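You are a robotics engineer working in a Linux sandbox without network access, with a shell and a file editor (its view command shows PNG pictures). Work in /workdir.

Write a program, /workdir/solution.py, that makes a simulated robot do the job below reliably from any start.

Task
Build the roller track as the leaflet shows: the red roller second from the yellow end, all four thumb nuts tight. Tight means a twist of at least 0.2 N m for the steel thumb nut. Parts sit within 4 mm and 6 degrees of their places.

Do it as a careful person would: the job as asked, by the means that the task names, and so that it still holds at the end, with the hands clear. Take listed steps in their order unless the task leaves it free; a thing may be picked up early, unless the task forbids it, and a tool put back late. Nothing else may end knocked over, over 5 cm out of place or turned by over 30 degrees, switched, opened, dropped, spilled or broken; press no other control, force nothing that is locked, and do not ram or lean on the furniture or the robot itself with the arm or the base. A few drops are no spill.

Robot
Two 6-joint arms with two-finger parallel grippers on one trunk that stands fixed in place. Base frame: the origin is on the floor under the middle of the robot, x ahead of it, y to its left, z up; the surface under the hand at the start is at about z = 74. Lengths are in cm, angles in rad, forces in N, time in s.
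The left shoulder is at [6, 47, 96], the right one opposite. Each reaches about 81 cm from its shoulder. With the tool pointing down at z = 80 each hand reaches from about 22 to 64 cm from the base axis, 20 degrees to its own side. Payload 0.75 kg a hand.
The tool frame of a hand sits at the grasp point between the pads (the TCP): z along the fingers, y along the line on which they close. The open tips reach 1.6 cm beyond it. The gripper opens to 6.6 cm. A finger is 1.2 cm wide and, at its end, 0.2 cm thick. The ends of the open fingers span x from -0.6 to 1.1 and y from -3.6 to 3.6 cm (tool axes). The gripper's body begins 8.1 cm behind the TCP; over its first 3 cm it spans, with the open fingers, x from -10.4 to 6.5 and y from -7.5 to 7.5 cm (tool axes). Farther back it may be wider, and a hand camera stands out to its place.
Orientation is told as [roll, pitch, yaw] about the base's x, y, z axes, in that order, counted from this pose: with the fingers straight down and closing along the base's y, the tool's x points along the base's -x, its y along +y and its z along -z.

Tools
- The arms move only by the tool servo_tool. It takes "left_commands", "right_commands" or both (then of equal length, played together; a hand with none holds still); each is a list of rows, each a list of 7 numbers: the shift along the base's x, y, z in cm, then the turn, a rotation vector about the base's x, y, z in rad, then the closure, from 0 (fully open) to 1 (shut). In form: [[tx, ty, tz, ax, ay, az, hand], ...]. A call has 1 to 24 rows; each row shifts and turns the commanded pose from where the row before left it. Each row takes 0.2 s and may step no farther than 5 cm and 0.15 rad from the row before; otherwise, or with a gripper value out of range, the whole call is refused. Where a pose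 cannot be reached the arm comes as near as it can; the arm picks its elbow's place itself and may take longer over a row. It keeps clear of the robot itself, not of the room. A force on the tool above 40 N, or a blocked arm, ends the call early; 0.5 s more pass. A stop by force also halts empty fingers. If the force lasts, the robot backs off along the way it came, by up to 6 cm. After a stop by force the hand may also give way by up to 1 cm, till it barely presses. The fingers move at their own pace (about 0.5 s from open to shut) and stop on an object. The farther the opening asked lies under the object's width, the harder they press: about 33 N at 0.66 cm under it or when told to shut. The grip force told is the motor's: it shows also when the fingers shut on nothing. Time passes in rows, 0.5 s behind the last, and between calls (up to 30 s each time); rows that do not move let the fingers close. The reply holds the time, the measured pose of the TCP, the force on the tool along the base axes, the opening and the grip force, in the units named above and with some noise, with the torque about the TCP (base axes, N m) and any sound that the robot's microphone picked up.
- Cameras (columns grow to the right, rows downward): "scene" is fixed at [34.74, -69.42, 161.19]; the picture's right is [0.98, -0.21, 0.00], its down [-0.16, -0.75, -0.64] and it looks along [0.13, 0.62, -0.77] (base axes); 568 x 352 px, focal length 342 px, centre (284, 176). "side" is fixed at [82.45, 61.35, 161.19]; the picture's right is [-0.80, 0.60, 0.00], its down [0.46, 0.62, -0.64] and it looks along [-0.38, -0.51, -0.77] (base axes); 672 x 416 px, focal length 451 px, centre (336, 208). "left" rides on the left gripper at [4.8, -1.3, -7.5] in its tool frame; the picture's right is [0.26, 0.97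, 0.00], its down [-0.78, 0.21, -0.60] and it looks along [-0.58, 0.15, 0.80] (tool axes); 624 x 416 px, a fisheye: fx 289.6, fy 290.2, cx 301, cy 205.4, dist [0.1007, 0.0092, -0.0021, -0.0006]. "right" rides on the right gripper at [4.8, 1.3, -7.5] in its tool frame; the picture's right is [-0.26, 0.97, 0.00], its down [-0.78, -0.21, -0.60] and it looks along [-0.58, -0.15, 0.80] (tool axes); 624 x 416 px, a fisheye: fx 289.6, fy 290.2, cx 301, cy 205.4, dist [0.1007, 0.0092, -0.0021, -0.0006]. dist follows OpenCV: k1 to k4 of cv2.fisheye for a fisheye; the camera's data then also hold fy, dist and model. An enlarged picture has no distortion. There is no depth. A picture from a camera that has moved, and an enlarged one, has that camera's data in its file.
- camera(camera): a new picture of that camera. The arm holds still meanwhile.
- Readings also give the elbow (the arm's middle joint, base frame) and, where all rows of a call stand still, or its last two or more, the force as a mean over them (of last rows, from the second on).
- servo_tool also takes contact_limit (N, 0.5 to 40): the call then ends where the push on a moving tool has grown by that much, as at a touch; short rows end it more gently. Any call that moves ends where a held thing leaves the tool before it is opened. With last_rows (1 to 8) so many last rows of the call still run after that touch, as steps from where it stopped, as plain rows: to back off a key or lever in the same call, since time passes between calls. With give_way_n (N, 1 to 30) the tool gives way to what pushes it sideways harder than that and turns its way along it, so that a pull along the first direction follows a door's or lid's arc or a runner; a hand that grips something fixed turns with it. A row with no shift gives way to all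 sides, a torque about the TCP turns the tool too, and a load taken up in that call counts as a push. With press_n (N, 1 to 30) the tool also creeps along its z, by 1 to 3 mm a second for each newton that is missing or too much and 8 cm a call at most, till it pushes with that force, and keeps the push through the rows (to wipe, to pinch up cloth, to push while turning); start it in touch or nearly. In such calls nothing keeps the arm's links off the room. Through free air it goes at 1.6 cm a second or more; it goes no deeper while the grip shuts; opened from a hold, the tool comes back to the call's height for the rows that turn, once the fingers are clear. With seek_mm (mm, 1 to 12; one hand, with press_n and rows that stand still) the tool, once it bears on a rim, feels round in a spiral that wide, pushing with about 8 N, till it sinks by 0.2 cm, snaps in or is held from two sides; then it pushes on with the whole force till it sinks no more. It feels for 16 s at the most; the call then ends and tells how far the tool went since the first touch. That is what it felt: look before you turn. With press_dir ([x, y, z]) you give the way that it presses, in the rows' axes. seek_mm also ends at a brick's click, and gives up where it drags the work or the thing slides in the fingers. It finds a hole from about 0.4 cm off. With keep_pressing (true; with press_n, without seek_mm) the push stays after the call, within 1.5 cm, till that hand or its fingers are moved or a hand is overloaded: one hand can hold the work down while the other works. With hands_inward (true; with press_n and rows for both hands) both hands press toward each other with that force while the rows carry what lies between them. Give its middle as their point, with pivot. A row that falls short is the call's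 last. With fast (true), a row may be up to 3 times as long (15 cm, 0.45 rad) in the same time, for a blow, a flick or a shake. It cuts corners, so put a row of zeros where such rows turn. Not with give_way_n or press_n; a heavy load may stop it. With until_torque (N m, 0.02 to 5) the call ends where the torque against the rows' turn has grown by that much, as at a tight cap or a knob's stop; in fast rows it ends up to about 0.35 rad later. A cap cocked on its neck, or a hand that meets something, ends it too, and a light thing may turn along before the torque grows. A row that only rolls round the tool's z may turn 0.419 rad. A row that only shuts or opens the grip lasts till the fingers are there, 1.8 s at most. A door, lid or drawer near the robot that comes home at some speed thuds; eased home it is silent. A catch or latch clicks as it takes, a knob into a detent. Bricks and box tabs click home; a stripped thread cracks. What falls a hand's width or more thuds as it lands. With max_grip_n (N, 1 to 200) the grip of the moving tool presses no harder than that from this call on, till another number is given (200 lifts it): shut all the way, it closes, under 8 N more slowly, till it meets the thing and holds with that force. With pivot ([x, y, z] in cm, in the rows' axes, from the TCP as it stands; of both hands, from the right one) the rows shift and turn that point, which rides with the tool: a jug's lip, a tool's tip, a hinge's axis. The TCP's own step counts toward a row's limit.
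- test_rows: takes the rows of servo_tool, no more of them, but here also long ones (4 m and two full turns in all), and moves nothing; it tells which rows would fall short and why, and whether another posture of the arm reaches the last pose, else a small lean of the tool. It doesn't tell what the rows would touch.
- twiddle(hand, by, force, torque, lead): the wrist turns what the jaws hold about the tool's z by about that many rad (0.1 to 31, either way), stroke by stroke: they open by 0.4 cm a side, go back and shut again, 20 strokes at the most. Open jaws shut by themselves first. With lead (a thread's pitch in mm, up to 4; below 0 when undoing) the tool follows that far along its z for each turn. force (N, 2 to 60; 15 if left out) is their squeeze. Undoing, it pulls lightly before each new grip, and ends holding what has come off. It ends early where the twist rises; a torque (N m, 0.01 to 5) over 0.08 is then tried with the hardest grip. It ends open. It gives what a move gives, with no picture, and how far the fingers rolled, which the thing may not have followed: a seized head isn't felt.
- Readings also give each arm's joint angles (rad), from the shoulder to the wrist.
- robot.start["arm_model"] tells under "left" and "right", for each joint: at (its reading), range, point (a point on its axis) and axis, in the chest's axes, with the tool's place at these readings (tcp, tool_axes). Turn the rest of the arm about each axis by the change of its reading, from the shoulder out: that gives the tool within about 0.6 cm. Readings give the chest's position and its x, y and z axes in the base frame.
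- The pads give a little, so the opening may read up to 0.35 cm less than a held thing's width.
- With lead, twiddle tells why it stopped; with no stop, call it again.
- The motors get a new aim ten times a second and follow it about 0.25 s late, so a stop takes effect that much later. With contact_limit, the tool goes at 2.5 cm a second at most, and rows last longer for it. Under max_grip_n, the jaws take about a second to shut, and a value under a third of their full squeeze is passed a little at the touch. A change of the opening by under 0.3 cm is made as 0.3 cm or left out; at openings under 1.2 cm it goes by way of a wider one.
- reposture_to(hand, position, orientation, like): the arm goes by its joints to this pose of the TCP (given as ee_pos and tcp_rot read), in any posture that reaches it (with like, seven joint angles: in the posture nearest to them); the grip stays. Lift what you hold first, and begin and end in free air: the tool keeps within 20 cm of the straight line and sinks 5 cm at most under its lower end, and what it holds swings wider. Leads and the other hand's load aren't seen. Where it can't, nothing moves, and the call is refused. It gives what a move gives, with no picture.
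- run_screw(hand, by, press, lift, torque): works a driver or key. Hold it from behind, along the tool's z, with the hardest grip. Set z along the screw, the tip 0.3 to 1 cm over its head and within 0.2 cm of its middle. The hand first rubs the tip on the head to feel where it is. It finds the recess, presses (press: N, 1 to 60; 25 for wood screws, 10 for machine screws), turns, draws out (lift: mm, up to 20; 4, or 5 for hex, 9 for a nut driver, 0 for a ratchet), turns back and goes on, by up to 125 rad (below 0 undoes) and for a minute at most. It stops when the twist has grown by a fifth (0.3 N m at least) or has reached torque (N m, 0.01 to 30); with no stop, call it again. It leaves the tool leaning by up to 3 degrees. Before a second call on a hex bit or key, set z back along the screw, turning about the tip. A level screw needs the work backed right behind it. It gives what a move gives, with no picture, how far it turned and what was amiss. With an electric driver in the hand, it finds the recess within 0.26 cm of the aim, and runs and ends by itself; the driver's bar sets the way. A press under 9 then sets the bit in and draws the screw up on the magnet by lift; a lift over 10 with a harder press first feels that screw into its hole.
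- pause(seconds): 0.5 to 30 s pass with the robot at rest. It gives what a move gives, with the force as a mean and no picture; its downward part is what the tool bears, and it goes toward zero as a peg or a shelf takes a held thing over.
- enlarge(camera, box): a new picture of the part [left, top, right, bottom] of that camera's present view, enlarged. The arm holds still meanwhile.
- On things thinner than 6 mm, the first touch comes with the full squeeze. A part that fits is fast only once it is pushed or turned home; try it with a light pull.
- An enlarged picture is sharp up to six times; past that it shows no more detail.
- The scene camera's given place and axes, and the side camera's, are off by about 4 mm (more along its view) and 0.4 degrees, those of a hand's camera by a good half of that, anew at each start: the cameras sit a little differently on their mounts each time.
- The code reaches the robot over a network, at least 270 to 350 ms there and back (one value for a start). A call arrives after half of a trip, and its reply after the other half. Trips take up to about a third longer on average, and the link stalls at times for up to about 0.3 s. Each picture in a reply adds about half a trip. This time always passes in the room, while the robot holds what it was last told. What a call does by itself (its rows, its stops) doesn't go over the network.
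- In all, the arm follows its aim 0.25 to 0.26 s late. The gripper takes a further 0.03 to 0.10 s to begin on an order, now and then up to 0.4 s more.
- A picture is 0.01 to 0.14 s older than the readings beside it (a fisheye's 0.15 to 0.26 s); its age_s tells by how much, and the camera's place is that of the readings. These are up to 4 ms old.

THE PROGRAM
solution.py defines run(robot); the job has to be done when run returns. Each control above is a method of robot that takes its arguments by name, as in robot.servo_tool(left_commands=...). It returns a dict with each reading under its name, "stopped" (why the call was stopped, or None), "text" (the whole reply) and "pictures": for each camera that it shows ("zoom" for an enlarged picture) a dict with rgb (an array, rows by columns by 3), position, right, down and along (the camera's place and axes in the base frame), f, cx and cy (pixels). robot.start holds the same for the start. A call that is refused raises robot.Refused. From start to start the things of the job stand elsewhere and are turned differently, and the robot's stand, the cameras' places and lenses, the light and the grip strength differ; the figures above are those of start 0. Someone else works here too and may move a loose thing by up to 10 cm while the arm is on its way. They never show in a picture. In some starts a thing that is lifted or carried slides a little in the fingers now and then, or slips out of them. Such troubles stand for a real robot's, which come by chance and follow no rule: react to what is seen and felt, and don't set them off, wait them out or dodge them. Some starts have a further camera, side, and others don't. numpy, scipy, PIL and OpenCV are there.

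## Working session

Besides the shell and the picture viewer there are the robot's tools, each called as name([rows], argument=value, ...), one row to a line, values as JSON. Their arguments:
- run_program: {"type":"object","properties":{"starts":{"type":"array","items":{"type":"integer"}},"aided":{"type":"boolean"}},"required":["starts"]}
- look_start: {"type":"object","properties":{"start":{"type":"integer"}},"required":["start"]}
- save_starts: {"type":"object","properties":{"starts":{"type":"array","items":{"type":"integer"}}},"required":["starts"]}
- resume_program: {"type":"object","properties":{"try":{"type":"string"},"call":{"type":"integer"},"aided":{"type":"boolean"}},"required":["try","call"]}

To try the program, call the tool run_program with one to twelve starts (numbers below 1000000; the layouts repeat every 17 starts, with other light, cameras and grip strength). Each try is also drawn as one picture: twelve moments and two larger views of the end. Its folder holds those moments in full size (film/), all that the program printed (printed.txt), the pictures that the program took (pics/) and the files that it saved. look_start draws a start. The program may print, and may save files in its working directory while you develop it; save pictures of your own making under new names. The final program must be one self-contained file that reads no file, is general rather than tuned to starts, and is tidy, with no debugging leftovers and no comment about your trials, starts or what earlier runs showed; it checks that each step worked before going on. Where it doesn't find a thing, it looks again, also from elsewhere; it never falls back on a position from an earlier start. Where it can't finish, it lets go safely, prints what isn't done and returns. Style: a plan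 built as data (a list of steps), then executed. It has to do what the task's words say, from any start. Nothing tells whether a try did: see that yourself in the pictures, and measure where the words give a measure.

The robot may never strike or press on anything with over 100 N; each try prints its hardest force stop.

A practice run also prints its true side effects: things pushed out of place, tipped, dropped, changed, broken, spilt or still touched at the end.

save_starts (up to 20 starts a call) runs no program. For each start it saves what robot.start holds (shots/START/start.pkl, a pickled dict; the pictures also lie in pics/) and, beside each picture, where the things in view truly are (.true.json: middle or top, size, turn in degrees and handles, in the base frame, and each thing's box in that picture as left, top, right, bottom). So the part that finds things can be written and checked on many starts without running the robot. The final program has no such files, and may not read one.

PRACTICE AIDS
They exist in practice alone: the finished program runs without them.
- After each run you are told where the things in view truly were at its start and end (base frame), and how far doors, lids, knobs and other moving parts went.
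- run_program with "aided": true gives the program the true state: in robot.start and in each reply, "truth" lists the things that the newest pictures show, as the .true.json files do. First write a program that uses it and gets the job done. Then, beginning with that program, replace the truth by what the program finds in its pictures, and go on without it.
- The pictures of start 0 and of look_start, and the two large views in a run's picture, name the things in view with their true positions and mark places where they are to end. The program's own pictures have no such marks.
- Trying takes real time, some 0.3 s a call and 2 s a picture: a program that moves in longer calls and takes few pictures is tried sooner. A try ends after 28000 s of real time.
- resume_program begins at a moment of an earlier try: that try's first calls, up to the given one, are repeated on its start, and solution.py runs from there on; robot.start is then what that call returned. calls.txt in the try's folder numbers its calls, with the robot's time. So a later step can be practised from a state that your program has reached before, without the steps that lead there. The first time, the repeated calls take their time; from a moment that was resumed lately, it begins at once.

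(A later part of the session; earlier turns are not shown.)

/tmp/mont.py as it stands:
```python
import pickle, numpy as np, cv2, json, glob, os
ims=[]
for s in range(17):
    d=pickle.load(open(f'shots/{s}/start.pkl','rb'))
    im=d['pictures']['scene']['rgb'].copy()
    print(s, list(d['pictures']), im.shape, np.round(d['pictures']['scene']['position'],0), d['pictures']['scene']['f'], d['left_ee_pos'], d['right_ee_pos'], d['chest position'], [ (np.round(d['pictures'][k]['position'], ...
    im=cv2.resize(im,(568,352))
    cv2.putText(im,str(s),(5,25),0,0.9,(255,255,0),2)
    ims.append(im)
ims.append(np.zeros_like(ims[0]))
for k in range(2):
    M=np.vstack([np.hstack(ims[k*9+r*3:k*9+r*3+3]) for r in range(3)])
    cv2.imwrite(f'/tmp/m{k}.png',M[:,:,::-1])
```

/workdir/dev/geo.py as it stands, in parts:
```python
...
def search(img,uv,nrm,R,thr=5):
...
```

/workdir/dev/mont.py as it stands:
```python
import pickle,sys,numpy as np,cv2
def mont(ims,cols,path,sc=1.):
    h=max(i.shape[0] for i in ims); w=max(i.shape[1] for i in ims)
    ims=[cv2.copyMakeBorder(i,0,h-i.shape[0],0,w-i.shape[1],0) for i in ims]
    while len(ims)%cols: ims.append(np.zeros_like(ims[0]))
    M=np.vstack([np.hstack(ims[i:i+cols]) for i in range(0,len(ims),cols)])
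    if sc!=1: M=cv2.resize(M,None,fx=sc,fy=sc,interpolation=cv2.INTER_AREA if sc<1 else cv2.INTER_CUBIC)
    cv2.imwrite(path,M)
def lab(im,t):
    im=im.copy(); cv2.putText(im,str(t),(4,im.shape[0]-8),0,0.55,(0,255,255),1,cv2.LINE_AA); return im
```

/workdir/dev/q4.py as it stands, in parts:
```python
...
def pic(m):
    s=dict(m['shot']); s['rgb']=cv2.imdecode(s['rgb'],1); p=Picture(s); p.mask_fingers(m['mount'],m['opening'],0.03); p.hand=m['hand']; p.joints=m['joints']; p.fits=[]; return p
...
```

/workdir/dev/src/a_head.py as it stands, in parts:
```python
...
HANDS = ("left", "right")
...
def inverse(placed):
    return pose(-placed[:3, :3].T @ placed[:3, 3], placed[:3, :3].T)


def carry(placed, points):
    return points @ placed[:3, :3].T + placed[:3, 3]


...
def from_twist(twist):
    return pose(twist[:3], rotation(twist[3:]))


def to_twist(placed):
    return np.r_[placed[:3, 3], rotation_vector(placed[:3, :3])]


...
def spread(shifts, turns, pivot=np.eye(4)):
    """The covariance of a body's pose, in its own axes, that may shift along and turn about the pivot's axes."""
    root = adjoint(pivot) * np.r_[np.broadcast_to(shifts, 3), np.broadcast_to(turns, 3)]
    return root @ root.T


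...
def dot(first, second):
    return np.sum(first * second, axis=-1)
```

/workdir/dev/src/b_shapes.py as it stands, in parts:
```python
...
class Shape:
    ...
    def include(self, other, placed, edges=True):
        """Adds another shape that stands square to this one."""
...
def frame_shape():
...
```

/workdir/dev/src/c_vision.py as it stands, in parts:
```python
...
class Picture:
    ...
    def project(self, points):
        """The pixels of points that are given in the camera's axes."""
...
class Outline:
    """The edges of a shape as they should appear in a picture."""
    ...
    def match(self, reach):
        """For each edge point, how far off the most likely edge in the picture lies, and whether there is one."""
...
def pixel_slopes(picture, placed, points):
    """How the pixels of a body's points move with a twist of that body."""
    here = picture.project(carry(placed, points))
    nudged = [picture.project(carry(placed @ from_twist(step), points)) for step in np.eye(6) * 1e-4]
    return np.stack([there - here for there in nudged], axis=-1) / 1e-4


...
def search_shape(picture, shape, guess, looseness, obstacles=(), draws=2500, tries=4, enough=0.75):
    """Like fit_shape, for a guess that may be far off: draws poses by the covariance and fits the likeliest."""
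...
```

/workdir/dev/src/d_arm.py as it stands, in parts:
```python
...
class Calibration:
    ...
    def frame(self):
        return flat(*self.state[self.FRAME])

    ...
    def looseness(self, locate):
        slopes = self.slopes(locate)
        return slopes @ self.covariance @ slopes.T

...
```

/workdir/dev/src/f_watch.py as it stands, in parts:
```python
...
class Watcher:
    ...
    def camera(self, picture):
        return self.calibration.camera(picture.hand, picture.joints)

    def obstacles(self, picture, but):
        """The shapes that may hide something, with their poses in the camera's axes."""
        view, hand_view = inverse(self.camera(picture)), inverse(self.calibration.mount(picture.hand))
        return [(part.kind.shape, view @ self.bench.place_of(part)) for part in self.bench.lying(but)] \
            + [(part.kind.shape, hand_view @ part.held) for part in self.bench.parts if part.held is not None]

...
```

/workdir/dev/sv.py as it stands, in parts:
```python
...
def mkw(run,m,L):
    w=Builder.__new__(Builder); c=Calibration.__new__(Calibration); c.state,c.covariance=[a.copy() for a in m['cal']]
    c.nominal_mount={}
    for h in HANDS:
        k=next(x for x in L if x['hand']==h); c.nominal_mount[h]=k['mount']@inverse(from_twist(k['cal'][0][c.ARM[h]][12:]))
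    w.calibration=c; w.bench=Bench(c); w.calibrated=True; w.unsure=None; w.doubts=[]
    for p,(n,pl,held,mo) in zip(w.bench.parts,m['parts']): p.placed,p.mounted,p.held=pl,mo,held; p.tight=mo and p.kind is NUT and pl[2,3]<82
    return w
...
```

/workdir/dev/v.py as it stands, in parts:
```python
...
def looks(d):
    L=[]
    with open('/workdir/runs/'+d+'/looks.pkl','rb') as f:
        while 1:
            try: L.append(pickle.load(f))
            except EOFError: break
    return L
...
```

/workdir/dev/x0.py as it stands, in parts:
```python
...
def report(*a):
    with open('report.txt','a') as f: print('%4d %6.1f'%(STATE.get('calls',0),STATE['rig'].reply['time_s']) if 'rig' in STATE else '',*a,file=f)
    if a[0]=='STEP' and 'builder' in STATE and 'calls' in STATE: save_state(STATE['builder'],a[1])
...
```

View /tmp/v.png

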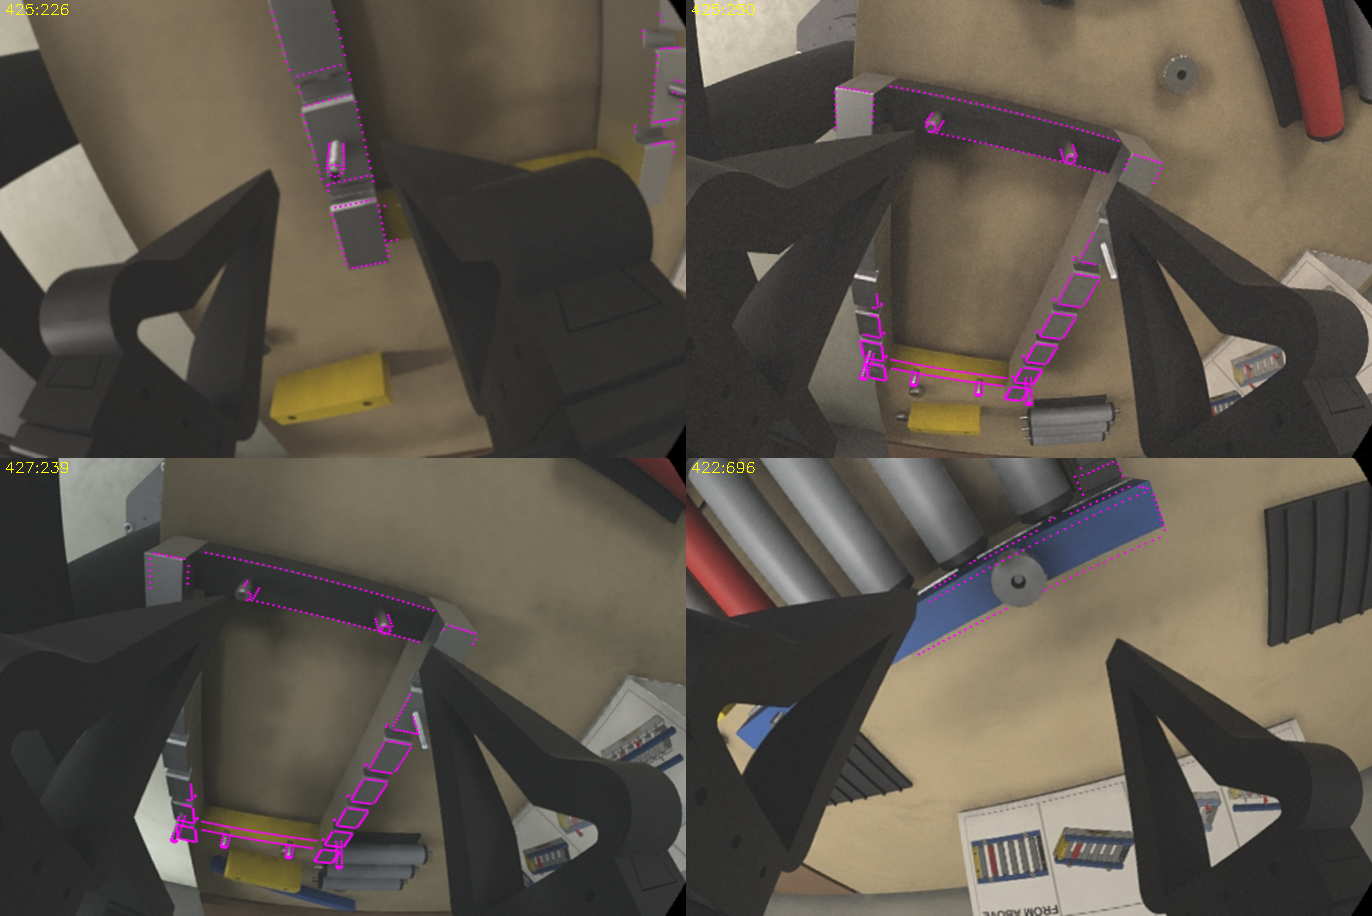

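```bash
cd /workdir/dev; cat > y4.py <<'E'
import glob,re,numpy as np,sys
np.set_printoptions(precision=1,suppress=True,linewidth=200)
for d in sorted(glob.glob('/workdir/runs/%s_*'%sys.argv[1])):
    out=d[-3:]
    for h in('left','right'):
        R=[];Q=[]
        for l in open(d+'/report.txt'):
            m=re.search(r'  frame %s q (\S+) n (\d+) \[(.*)\]'%h,l)
            if m: Q.append(float(m[1])); R.append(np.array(m[3].split(),float))
        R=np.array(R)[8:];Q=np.array(Q)
        out+=' | %s q50 %.2f q10 %.2f rms %s'%(h[0],np.median(Q),np.percentile(Q,10),np.sqrt(np.median(R**2,0))*1.48)
    t=open(d+'/report.txt').read()
    print(out,'wiggles',len(re.findall(r'insert .* (0.28|0.35|0.42|None) -?\d',t)))
E
python y4.py 023; python y4.py 022; python - <<'E'
from v import looks
import numpy as np
for r in ('023_start425','023_start427','023_start426','023_start418'):
    L=looks(r)
    for h in('left','right'):
        s=next(m for m in L if m['hand']==h)['shot']; print(r,h,{k:(np.round(v,3).tolist() if not isinstance(v,str) else v) for k,v in s.items() if k in('f','fy','cx','cy','dist','age_s')})
E
```

```text
416 | l q50 0.71 q10 0.59 rms [0.4 0.4 0.4 1.3 1.1 2.1] | r q50 0.77 q10 0.69 rms [0.4 0.7 0.3 1.8 1.3 1.3] wiggles 4
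417 | l q50 0.73 q10 0.50 rms [0.4 0.6 0.7 2.4 1.6 1.9] | r q50 0.73 q10 0.67 rms [0.6 0.4 0.4 1.  1.3 1.3] wiggles 2
418 | l q50 0.75 q10 0.61 rms [0.6 0.3 0.3 1.1 1.8 1.2] | r q50 0.78 q10 0.71 rms [0.7 0.6 0.3 1.  1.2 1.6] wiggles 7
419 | l q50 0.76 q10 0.63 rms [0.4 0.4 0.4 1.8 1.3 1.5] | r q50 0.78 q10 0.70 rms [0.6 0.3 0.3 1.6 1.3 1. ] wiggles 5
420 | l q50 0.80 q10 0.70 rms [0.3 0.4 0.3 1.2 1.2 1.5] | r q50 0.79 q10 0.69 rms [0.6 0.3 0.1 1.3 1.5 1.6] wiggles 3
421 | l q50 0.76 q10 0.65 rms [0.4 0.9 0.4 1.5 1.7 1.4] | r q50 0.76 q10 0.63 rms [0.6 0.6 0.4 1.5 1.3 1.3] wiggles 10
422 | l q50 0.75 q10 0.67 rms [0.4 0.6 0.4 1.5 1.2 1.5] | r q50 0.74 q10 0.67 rms [0.5 0.4 0.3 1.3 1.8 2.9] wiggles 7
423 | l q50 0.76 q10 0.67 rms [0.6 0.3 0.1 1.6 1.6 1.6] | r q50 0.76 q10 0.64 rms [0.6 0.4 0.3 1.5 1.8 1.3] wiggles 3
424 | l q50 0.74 q10 0.66 rms [0.3 0.6 0.4 1.9 1.3 1.8] | r q50 0.74 q10 0.66 rms [0.3 0.6 0.4 2.1 1.2 1.9] wiggles 4
425 | l q50 0.66 q10 0.49 rms [0.4 0.6 0.3 1.9 1.8 2.1] | r q50 0.63 q10 0.53 rms [0.6 0.7 0.4 2.2 1.9 1.3] wiggles 7
426 | l q50 0.73 q10 0.59 rms [0.7 0.3 0.3 1.2 1.6 2.5] | r q50 0.73 q10 0.65 rms [0.4 0.7 0.3 1.2 1.6 2.1] wiggles 9
427 | l q50 0.62 q10 0.48 rms [0.7 0.7 0.9 3.  4.  2.7] | r q50 0.69 q10 0.64 rms [0.7 0.5 0.3 1.6 1.5 1.4] wiggles 6
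404 | l q50 0.74 q10 0.64 rms [0.6 0.6 0.3 1.6 1.9 1. ] | r q50 0.78 q10 0.67 rms [0.4 0.4 0.6 1.  1.5 1.3] wiggles 7
405 | l q50 0.75 q10 0.67 rms [0.6 0.4 0.4 0.9 1.5 1.2] | r q50 0.74 q10 0.67 rms [0.3 0.6 0.4 1.3 1.  2. ] wiggles 5
406 | l q50 0.76 q10 0.67 rms [0.3 0.3 0.3 1.6 1.2 1.2] | r q50 0.75 q10 0.66 rms [0.6 0.3 0.4 1.3 1.9 2.8] wiggles 5
407 | l q50 0.71 q10 0.54 rms [0.6 0.7 0.3 1.8 1.  1.5] | r q50 0.73 q10 0.65 rms [0.4 0.3 0.3 1.6 1.5 1.8] wiggles 3
408 | l q50 0.78 q10 0.69 rms [0.6 0.6 0.3 1.6 1.6 2.4] | r q50 0.80 q10 0.70 rms [0.4 0.4 0.3 2.1 1.6 1.7] wiggles 8
409 | l q50 0.74 q10 0.58 rms [0.3 0.3 0.4 1.3 1.2 1.9] | r q50 0.76 q10 0.67 rms [0.3 0.3 0.4 1.6 1.5 2.1] wiggles 4
410 | l q50 0.76 q10 0.66 rms [0.3 0.4 0.4 2.  0.8 1.2] | r q50 0.78 q10 0.69 rms [0.4 0.4 0.3 1.5 2.4 1.2] wiggles 2
411 | l q50 0.78 q10 0.68 rms [0.3 0.4 0.4 1.3 1.3 1.3] | r q50 0.74 q10 0.60 rms [0.4 0.7 0.4 1.5 1.7 2. ] wiggles 4
412 | l q50 0.77 q10 0.68 rms [0.4 0.3 0.1 1.2 0.9 2.1] | r q50 0.75 q10 0.69 rms [0.7 0.4 0.3 1.6 1.5 1. ] wiggles 10
413 | l q50 0.74 q10 0.59 rms [0.2 0.4 0.3 1.5 0.9 1.9] | r q50 0.81 q10 0.71 rms [0.6 0.3 0.3 1.8 1.5 1.9] wiggles 2
414 | l q50 0.81 q10 0.73 rms [0.4 0.4 0.4 1.5 1.  2.1] | r q50 0.76 q10 0.69 rms [0.6 0.6 0.4 0.9 1.8 1.6] wiggles 8
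415 | l q50 0.78 q10 0.60 rms [0.7 0.7 0.4 1.9 1.8 1.6] | r q50 0.74 q10 0.65 rms [0.4 0.6 0.4 1.5 1.5 2.5] wiggles 7
023_start425 left {'f': 289.6, 'cx': 301.0, 'cy': 205.4, 'fy': 290.2, 'dist': [0.101, 0.009, -0.002, -0.001], 'age_s': 0.187}
023_start425 right {'f': 289.6, 'cx': 301.0, 'cy': 205.4, 'fy': 290.2, 'dist': [0.101, 0.009, -0.002, -0.001], 'age_s': 0.219}
023_start427 left {'f': 289.6, 'cx': 301.0, 'cy': 205.4, 'fy': 290.2, 'dist': [0.101, 0.009, -0.002, -0.001], 'age_s': 0.203}
023_start427 right {'f': 289.6, 'cx': 301.0, 'cy': 205.4, 'fy': 290.2, 'dist': [0.101, 0.009, -0.002, -0.001], 'age_s': 0.205}
023_start426 left {'f': 289.6, 'cx': 301.0, 'cy': 205.4, 'fy': 290.2, 'dist': [0.101, 0.009, -0.002, -0.001], 'age_s': 0.186}
023_start426 right {'f': 289.6, 'cx': 301.0, 'cy': 205.4, 'fy': 290.2, 'dist': [0.101, 0.009, -0.002, -0.001], 'age_s': 0.183}
023_start418 left {'f': 289.6, 'cx': 301.0, 'cy': 205.4, 'fy': 290.2, 'dist': [0.101, 0.009, -0.002, -0.001], 'age_s': 0.218}
023_start418 right {'f': 289.6, 'cx': 301.0, 'cy': 205.4, 'fy': 290.2, 'dist': [0.101, 0.009, -0.002, -0.001], 'age_s': 0.174}
```

```bash
cd /workdir/dev; cat > y5.py <<'E'
from q4 import *
from scipy.optimize import minimize
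def one(r):
    L=looks(r); out=[]
    for h in HANDS:
        S=[m for m in L if m['hand']==h and m['fits'] and len(m['fits'][0][0])>330 and not any(p[3] for p in m['parts']) and all(p[2] is None for p in m['parts']) and np.linalg.norm(m['fits'][0][1][:3,3])<33]
        S=[m for m in S if np.linalg.norm((inverse(m['camera'])@m['frame']-m['fits'][0][1])[:3,3])<3][:6]
        P=[pic(m) for m in S]; sh=frame_shape()
        # joint Gauss-Newton on lens (f scale, cx, cy, k1) with free poses
        T=[m['fits'][0][1] for m in S]; lens=np.zeros(4); f0,c0,d0=P[0].focal.copy(),P[0].centre.copy(),list(P[0].lens['dist'])
        def setl(p,l): p.focal=f0*(1+l[0]); p.centre=c0+l[1:3]; p.lens['dist']=[d0[0]+l[3]]+d0[1:]
        q0=None
        for it,reach in enumerate((1.5,5,4,3,2.5,2,1.5,1.5,1.5)):
            A=[];b=[];Q=[]
            for i,(p,t) in enumerate(zip(P,T)):
                setl(p,lens); o=Outline(p,sh,t,()); off,fo=o.match(reach); pts,ac=o.points[fo],o.across[fo]
                J=np.zeros((fo.sum(),4+6*len(P))); J[:,4+6*i:10+6*i]=np.einsum('pij,pi->pj',pixel_slopes(p,t,pts),ac); u=p.project(carry(t,pts))
                for k in range(4):
                    setl(p,lens+np.eye(4)[k]*1e-4); J[:,k]=dot(p.project(carry(t,pts))-u,ac)/1e-4
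                A.append(J);b.append(off[fo]);Q.append(np.sum(np.abs(off[fo])<1)/len(fo))
            if it==0: q0=np.array(Q); continue
            A=np.concatenate(A);b=np.concatenate(b);x=np.zeros(A.shape[1]); sc=max(.5,.35*reach)
            for _ in range(6):
                w=1/(1+((A@x-b)/sc)**2)**2; x=np.linalg.solve((A.T*w)@A+1e-3*np.eye(len(x)),(A.T*w)@b)
            lens+=x[:4]; T=[t@from_twist(x[4+6*i:10+6*i]) for i,t in enumerate(T)]
        out.append('%s %s n%d f %+.4f c %+.1f %+.1f k1 %+.4f q %.2f -> %.2f'%(r,h,len(P),*lens,q0.mean(),np.mean(Q)))
    return out
from multiprocessing import Pool
with Pool(2) as p:
    for o in p.imap(one,['023_start%d'%s for s in (425,427,426,418,417,420,421)]): print('\n'.join(o))
E
time python y5.py
```

```text
023_start425 left n2 f -0.0128 c -16.8 -1.6 k1 +0.0331 q 0.62 -> 0.60
023_start425 right n2 f -0.0054 c -0.9 -4.4 k1 -0.0103 q 0.74 -> 0.75
023_start427 left n2 f -0.0761 c -7.8 -20.8 k1 +0.0467 q 0.55 -> 0.63
023_start427 right n2 f -0.0022 c -1.7 -1.8 k1 -0.0116 q 0.76 -> 0.77
023_start426 left n2 f -0.0056 c -0.3 -0.2 k1 -0.0015 q 0.78 -> 0.78
023_start426 right n1 f +0.0147 c +1.2 +9.1 k1 -0.0046 q 0.68 -> 0.69
023_start418 left n2 f -0.0016 c -1.8 -1.8 k1 -0.0013 q 0.77 -> 0.76
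023_start418 right n2 f +0.0027 c +0.8 +3.0 k1 +0.0025 q 0.80 -> 0.80
023_start417 left n1 f -0.0181 c +4.2 -10.3 k1 -0.0276 q 0.68 -> 0.67
023_start417 right n2 f +0.0038 c -1.1 +1.9 k1 +0.0016 q 0.77 -> 0.78
023_start420 left n1 f -0.0176 c +0.7 -8.3 k1 -0.0011 q 0.70 -> 0.70
023_start420 right n2 f +0.0059 c +2.0 +8.8 k1 -0.0090 q 0.77 -> 0.76
023_start421 left n2 f -0.0067 c -0.6 -1.4 k1 -0.0004 q 0.79 -> 0.80
023_start421 right n2 f +0.0047 c +1.6 +4.0 k1 +0.0026 q 0.76 -> 0.76
real	0m2.111s
user	0m3.027s
sys	0m0.363s
```

```bash
cd /workdir/dev; python v.py 023_start427:237,239+023_start425:248,250 2 1.6 "(60,0,520,416)"
```

```text
(no output)
```

View /tmp/v.png

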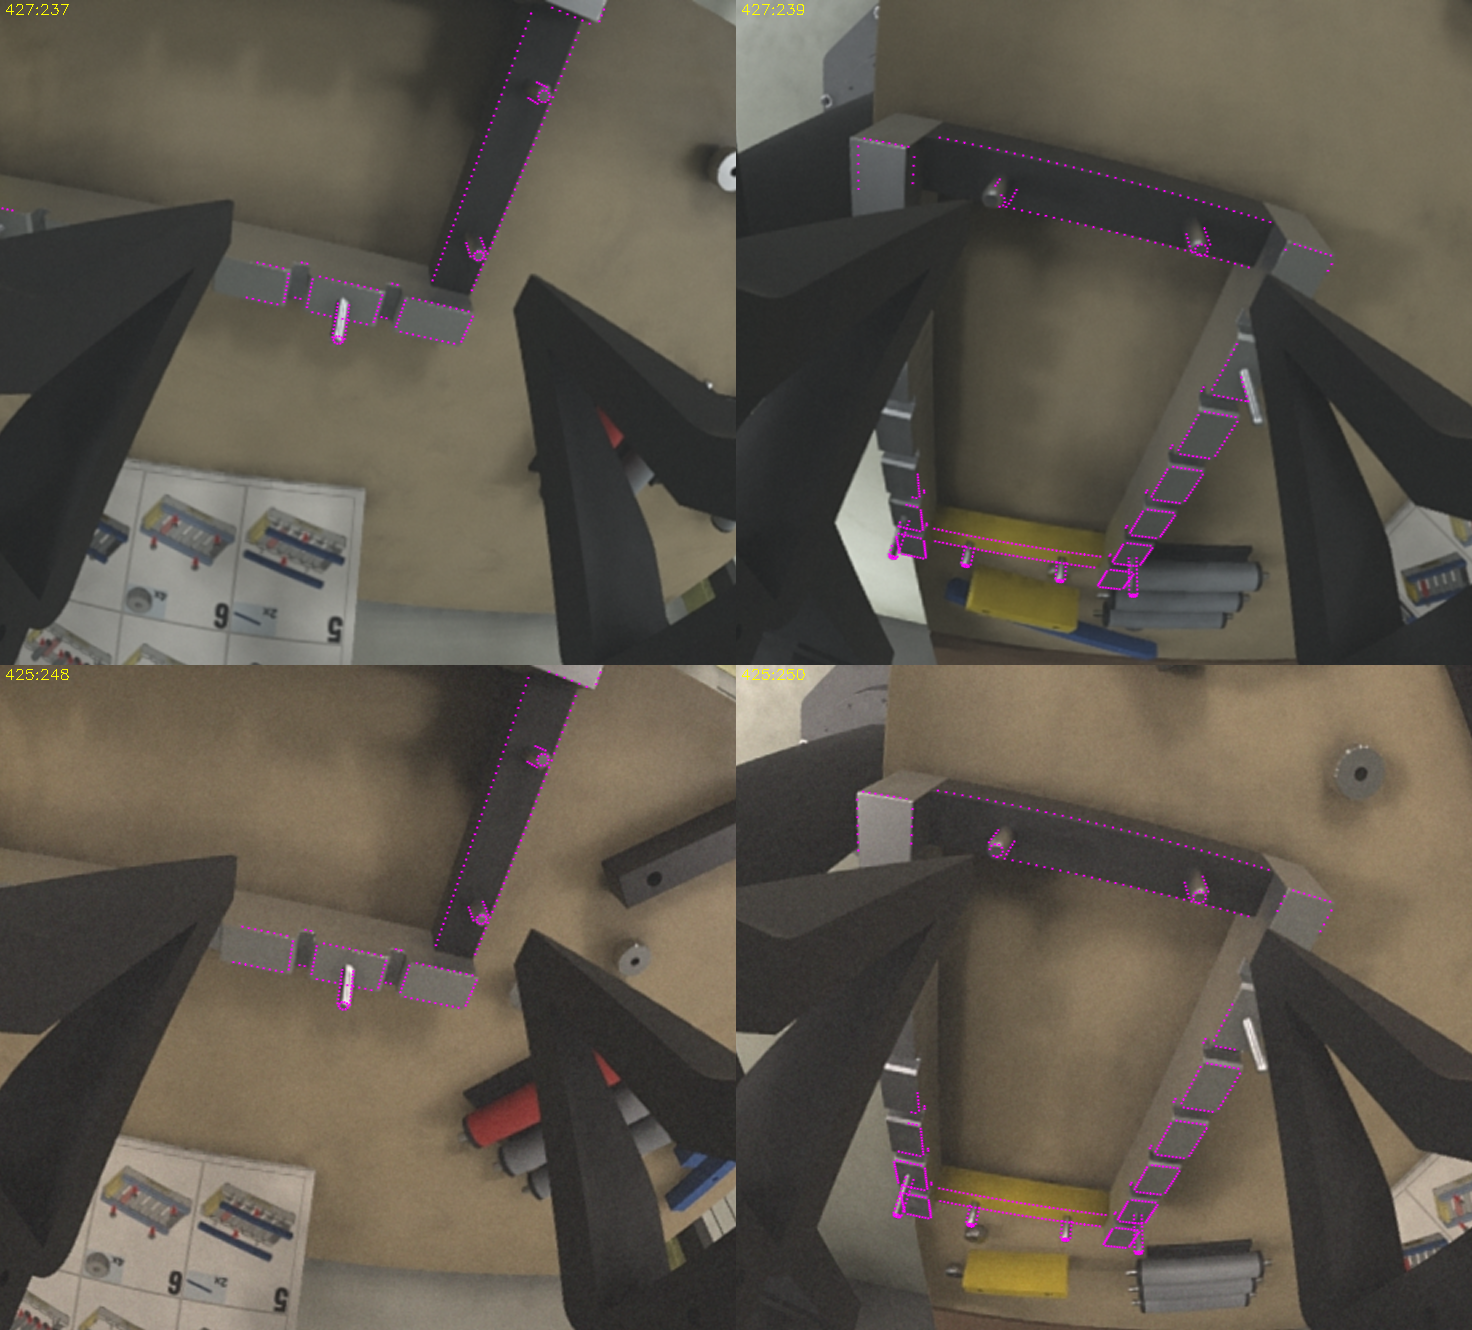

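```bash
cd /workdir/runs; grep "  frame left" 023_start427/report.txt | cut -c1-110 | head -48; cd ../dev; python - <<'E'
from q4 import *
L=looks('023_start427'); np.set_printoptions(precision=3)
for m in L:
    if m['hand']=='left' and m['call'] in (range(30,45)) or m is L[-1]: print(m['call'],m['cal'][0][:18])
E
```

```text
  28   36.8   frame left q 0.71 n 524 [ -1.6   2.2   2.6  11.1 -41.6  -5.4]
  28   36.8   frame left q 0.69 n 626 [ 4.6  2.  -0.5  1.3 -3.9 -3.7]
  28   36.8   frame left q 0.70 n 557 [ 0.6  0.3  0.1  1.1 -0.2 -2.5]
  35   61.5   frame left q 0.48 n 735 [ 0.3 -6.7 -1.6  1.4 12.4 -0.2]
  37   68.0   frame left q 0.77 n 295 [-1.5  1.8  0.5 -0.9  2.5  0.7]
 209  367.2   frame left q 0.62 n 636 [-0.6  1.   0.4  2.2  3.5 -0.6]
 209  367.2   frame left q 0.59 n 600 [ 0.4 -1.1 -0.5 -2.4  0.3 -3.2]
 209  367.2   frame left q 0.69 n 524 [-0.4 -1.3 -0.1 -1.7 -0.7  3.8]
 209  367.2   frame left q 0.42 n 238 [-0.2 -4.8 -2.6 -8.4  1.   1.8]
 209  367.2   frame left q 0.41 n 255 [ -0.4  -5.5  -2.9 -10.5   3.7   0.6]
 211  383.0   frame left q 0.78 n 170 [ 0.2 -0.8  0.1 -2.3  0.7 -1.3]
 237  434.2   frame left q 0.62 n 360 [ 2.7  0.3 -2.3  0.1  2.5 -0.4]
 239  438.6   frame left q 0.50 n 599 [ 1.1 -1.5 -1.3  5.6  5.8 -2.6]
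 269  479.0   frame left q 0.69 n 675 [ 1.8  0.7 -0.2 -0.6  2.8  9.6]
 269  479.0   frame left q 0.71 n 409 [-0.5 -1.2 -1.3 -1.7  3.4 -4.2]
 269  479.0   frame left q 0.57 n 264 [ 1.3 -0.8  0.3 -2.  -2.9  1.5]
 269  479.0   frame left q 0.46 n 276 [-1.2 -2.5 -2.1 -1.7  3.7 -2.4]
 281  512.2   frame left q 0.75 n 252 [ 0.8 -0.2  1.3  0.5  5.6  2.1]
 299  533.7   frame left q 0.80 n 389 [ 0.3 -0.4  0.6  0.6  6.8  0.1]
 390  677.6   frame left q 0.64 n 210 [-0.2 -0.2 -0.  -0.9 -0.8  3.3]
 403  690.9   frame left q 0.62 n 316 [ 0.6  0.2  0.6  3.2 -0.4  3.3]
 413  714.1   frame left q 0.72 n 95 [ 1.   0.1  1.   3.2 -2.1 -3.2]
 424  725.1   frame left q 0.65 n 264 [ 0.7 -0.2  0.9  2.3 -1.2 -3.6]
 464  784.0   frame left q 0.46 n 168 [-1.2  1.2 -1.1  1.7  4.5  1.1]
 476  797.3   frame left q 0.65 n 193 [ 1.  -0.1  1.   2.3 -3.  -2.3]
 486  818.1   frame left q 0.57 n 274 [-0.5  0.5  0.2  5.5  4.2 -1.6]
 501  837.3   frame left q 0.71 n 489 [-0.4 -0.4  0.5  2.6  6.5 -1.5]
 540  901.3   frame left q 0.60 n 499 [ 0.2  0.4  0.  -0.4 -0.2  1. ]
 550  912.2   frame left q 0.68 n 528 [-0.1  0.7 -0.3  3.9  3.2  0.5]
 552  914.0   frame left q 0.71 n 632 [-0.4  0.5  0.3  3.2  2.2  1.2]
 601 1044.9   frame left q 0.69 n 672 [-0.1  0.6  0.1  4.3  2.7 -0.7]
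 610 1060.4   frame left q 0.48 n 242 [ 0.4 -1.1  0.6 -1.7 -0.8 -2.4]
 612 1063.2   frame left q 0.62 n 200 [ 1.3  1.   0.6  1.5 -3.3  3.5]
 624 1079.5   frame left q 0.57 n 162 [-0.1  0.4  0.   1.1  0.2  1.8]
 626 1081.5   frame left q 0.58 n 153 [-0.1  0.3 -0.1  1.3  0.2  0.6]
 681 1223.3   frame left q 0.62 n 143 [-0.5 -0.9 -0.1 -1.6  1.3 -1.7]
 833 1590.0   frame left q 0.61 n 321 [ 1.1 -0.1  0.9  0.6 -3.5  5.3]
 833 1590.0   frame left q 0.62 n 633 [ 1.1  0.1  0.2  2.1  2.6 -1.9]
 833 1590.0   frame left q 0.64 n 371 [ 0.3  0.8 -0.   3.2 -0.6  2.4]
35 [-0.     0.003 -0.    -0.026  0.028  0.018  0.028 -0.283  0.21   0.001  0.     0.    -0.131 -0.091  0.071  0.003  0.     0.   ]
37 [-0.     0.003 -0.    -0.026  0.028  0.018  0.028 -0.283  0.21   0.001  0.     0.    -0.131 -0.091  0.071  0.003  0.     0.   ]
40 [ 0.002  0.004 -0.001 -0.027  0.026  0.019  0.024 -0.312  0.192 -0.     0.001 -0.    -0.019 -0.058  0.092  0.004  0.002  0.001]
833 [ 0.002  0.001 -0.004 -0.017  0.026  0.017  0.025 -0.105  0.233  0.005  0.004  0.     0.226 -0.184  0.039 -0.002 -0.001 -0.002]
```

```bash
cd /workdir/dev; cat > y6.py <<'E'
from sv import *
def one(r):
    L=looks(r); out=[]
    calls={int(l.split()[0]) for l in open('/workdir/runs/'+r+'/report.txt') if '  frame ' in l}
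    for m in L:
        if m['call'] in calls and m['call']>30 and (m['camera']@inverse(m['mount']))[2,3]<95:
            w=mkw(r,m,L); p=pic(m); shape=frame_shape()
            for part in w.bench.parts:
                if part.mounted and part.kind.round_about is None: shape.include(part.kind.shape,part.seat)
            locate=lambda:inverse(w.camera(p))@w.calibration.frame()
            ob,g=w.obstacles(p,None),locate(); lo=w.calibration.looseness(locate)+spread(0.06,0.004,inverse(g))
            f=search_shape(p,shape,g,lo,ob)
            if not f.count or f.quality>0.7: continue
            f1=max(f,search_shape(p,shape,f.placed,lo,ob),key=lambda f:f.quality)
            f2=search_shape(p,shape,g,lo+spread(0.25,0.012,inverse(g)),ob)
            if f2.quality>f1.quality+0.05 or f1.quality<.5: out.append('%s %d %s n%d %.2f %.2f %.2f %s'%(r[-3:],m['call'],m['hand'],f.count,f.quality,f1.quality,f2.quality,to_twist(inverse(f1.placed)@f2.placed)*(10,10,10,1e3,1e3,1e3)))
    return out
if __name__=='__main__':
    from multiprocessing import Pool
    np.set_printoptions(precision=1)
    with Pool(2) as p:
        for o in p.imap(one,sys.argv[1:]): print('\n'.join(o))
E
time python y6.py 023_start427 023_start425 023_start422 023_start417 023_start426 023_start418 022_start407 022_start409
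```

```text
427 35 left n734 0.46 0.48 0.49 [-0.7 -0.2  0.7 -0.8  3.1 -0.3]
427 237 left n359 0.44 0.62 0.67 [-0.2  0.9 -0.6  4.5 -4.8  1. ]
427 239 left n603 0.47 0.50 0.52 [-0.8 -0.5  0.9  2.5  3.7  1.2]
427 403 left n317 0.60 0.62 0.73 [ 0.7 -0.4  0.3 -3.4  4.1 -2.9]
427 452 right n183 0.69 0.69 0.93 [  1.6   0.1  -3.3   0.6 -20.7  -0.4]
427 464 left n168 0.45 0.46 0.46 [ 0.1 -0.1 -0.3 -2.5 -0.3 -0. ]
427 476 left n193 0.65 0.65 0.76 [ 0.3  0.1  1.3 -1.3 -5.8  2.6]
427 610 left n243 0.46 0.48 0.61 [ 0.9 -1.   3.  -5.8 -7.  -0.3]
427 624 left n162 0.56 0.56 0.64 [ 0.6 -2.2  3.8 -5.8 -4.5 -5.8]
427 626 left n153 0.56 0.58 0.67 [ 1.  -2.2  4.2 -7.8 -4.7 -4.1]
427 693 right n283 0.57 0.58 0.64 [ 0.   0.2 -0.2  1.5  0.  -0. ]
427 703 right n610 0.67 0.67 0.79 [ -0.5  -0.6  -1.4 -11.3   3.3   1.4]
425 226 right n183 0.45 0.45 0.52 [-0.2 -0.6  0.7 -8.8  0.7  0.4]
425 250 left n642 0.49 0.49 0.49 [-0.   0.  -0.1  1.4  0.6  0.1]
425 323 right n82 0.49 0.49 0.71 [ 1.  -0.  -1.6 -2.8  2.2 -1.5]
425 325 right n204 0.68 0.69 0.74 [ 0.1 -0.3  1.  -0.6  6.6  2.1]
425 475 left n174 0.47 0.48 0.49 [-3.3  0.4 -1.1  2.  10.1  4.7]
425 529 left n162 0.45 0.47 0.41 [ 7.5  1.5  1.7  4.7 -6.5  5.3]
425 624 left n202 0.48 0.48 0.52 [ 0.6 -0.1  0.8  1.4  3.   1.8]
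425 638 left n134 0.45 0.47 0.46 [ 0.1 -0.2  0.5 -0.6 -0.1  0.1]
425 640 left n136 0.49 0.49 0.49 [ 0.1 -0.2  0.6  0.3  1.3  0.3]
425 889 right n150 0.49 0.50 0.60 [-0.   0.1  0.1  3.  -1.4 -1. ]
422 460 left n169 0.45 0.45 0.49 [ 0.  -0.1  0.1 -4.1  0.8  0.2]
422 696 left n127 0.11 0.14 0.93 [ 0.2 -2.3 -0.6 -2.4 -2.2  9.4]

426 490 left n198 0.47 0.49 0.48 [ 0.2  0.   0.5  2.8 -3.6 -0.4]
426 574 left n587 0.62 0.62 0.71 [-0.7 -0.2 -0.1 -3.3 -4.3  0.6]
426 855 right n138 0.16 0.47 0.78 [  0.2   0.8   0.2   5.2   2.9 -10.9]
418 390 right n182 0.68 0.68 0.78 [  1.1  -0.   -2.3  -0.4 -14.6   0.1]
418 584 left n293 0.61 0.61 0.70 [ 0.2 -0.8  1.3 -7.5 -1.9 -0.5]
418 600 left n167 0.58 0.58 0.70 [  0.4  -1.9   3.5 -13.3  -1.7  -1.8]
407 455 left n169 0.43 0.43 0.46 [-0.1 -0.  -0.1 -1.6  1.4  0.4]
407 483 right n431 0.68 0.70 0.76 [ 0.2  0.4 -0.2 -2.4  2.4  4.7]
407 677 right n286 0.60 0.60 0.70 [ 0.1  1.5 -0.7 -0.4  0.6 -0.5]
407 905 left n340 0.42 0.43 0.72 [-1.   1.2 -1.9 -4.9 -0.1  1.5]
409 515 left n456 0.66 0.66 0.72 [ 0.4 -0.6  0.8  3.2  0.5 -6. ]
real	0m58.277s
user	1m49.376s
sys	0m3.723s
```

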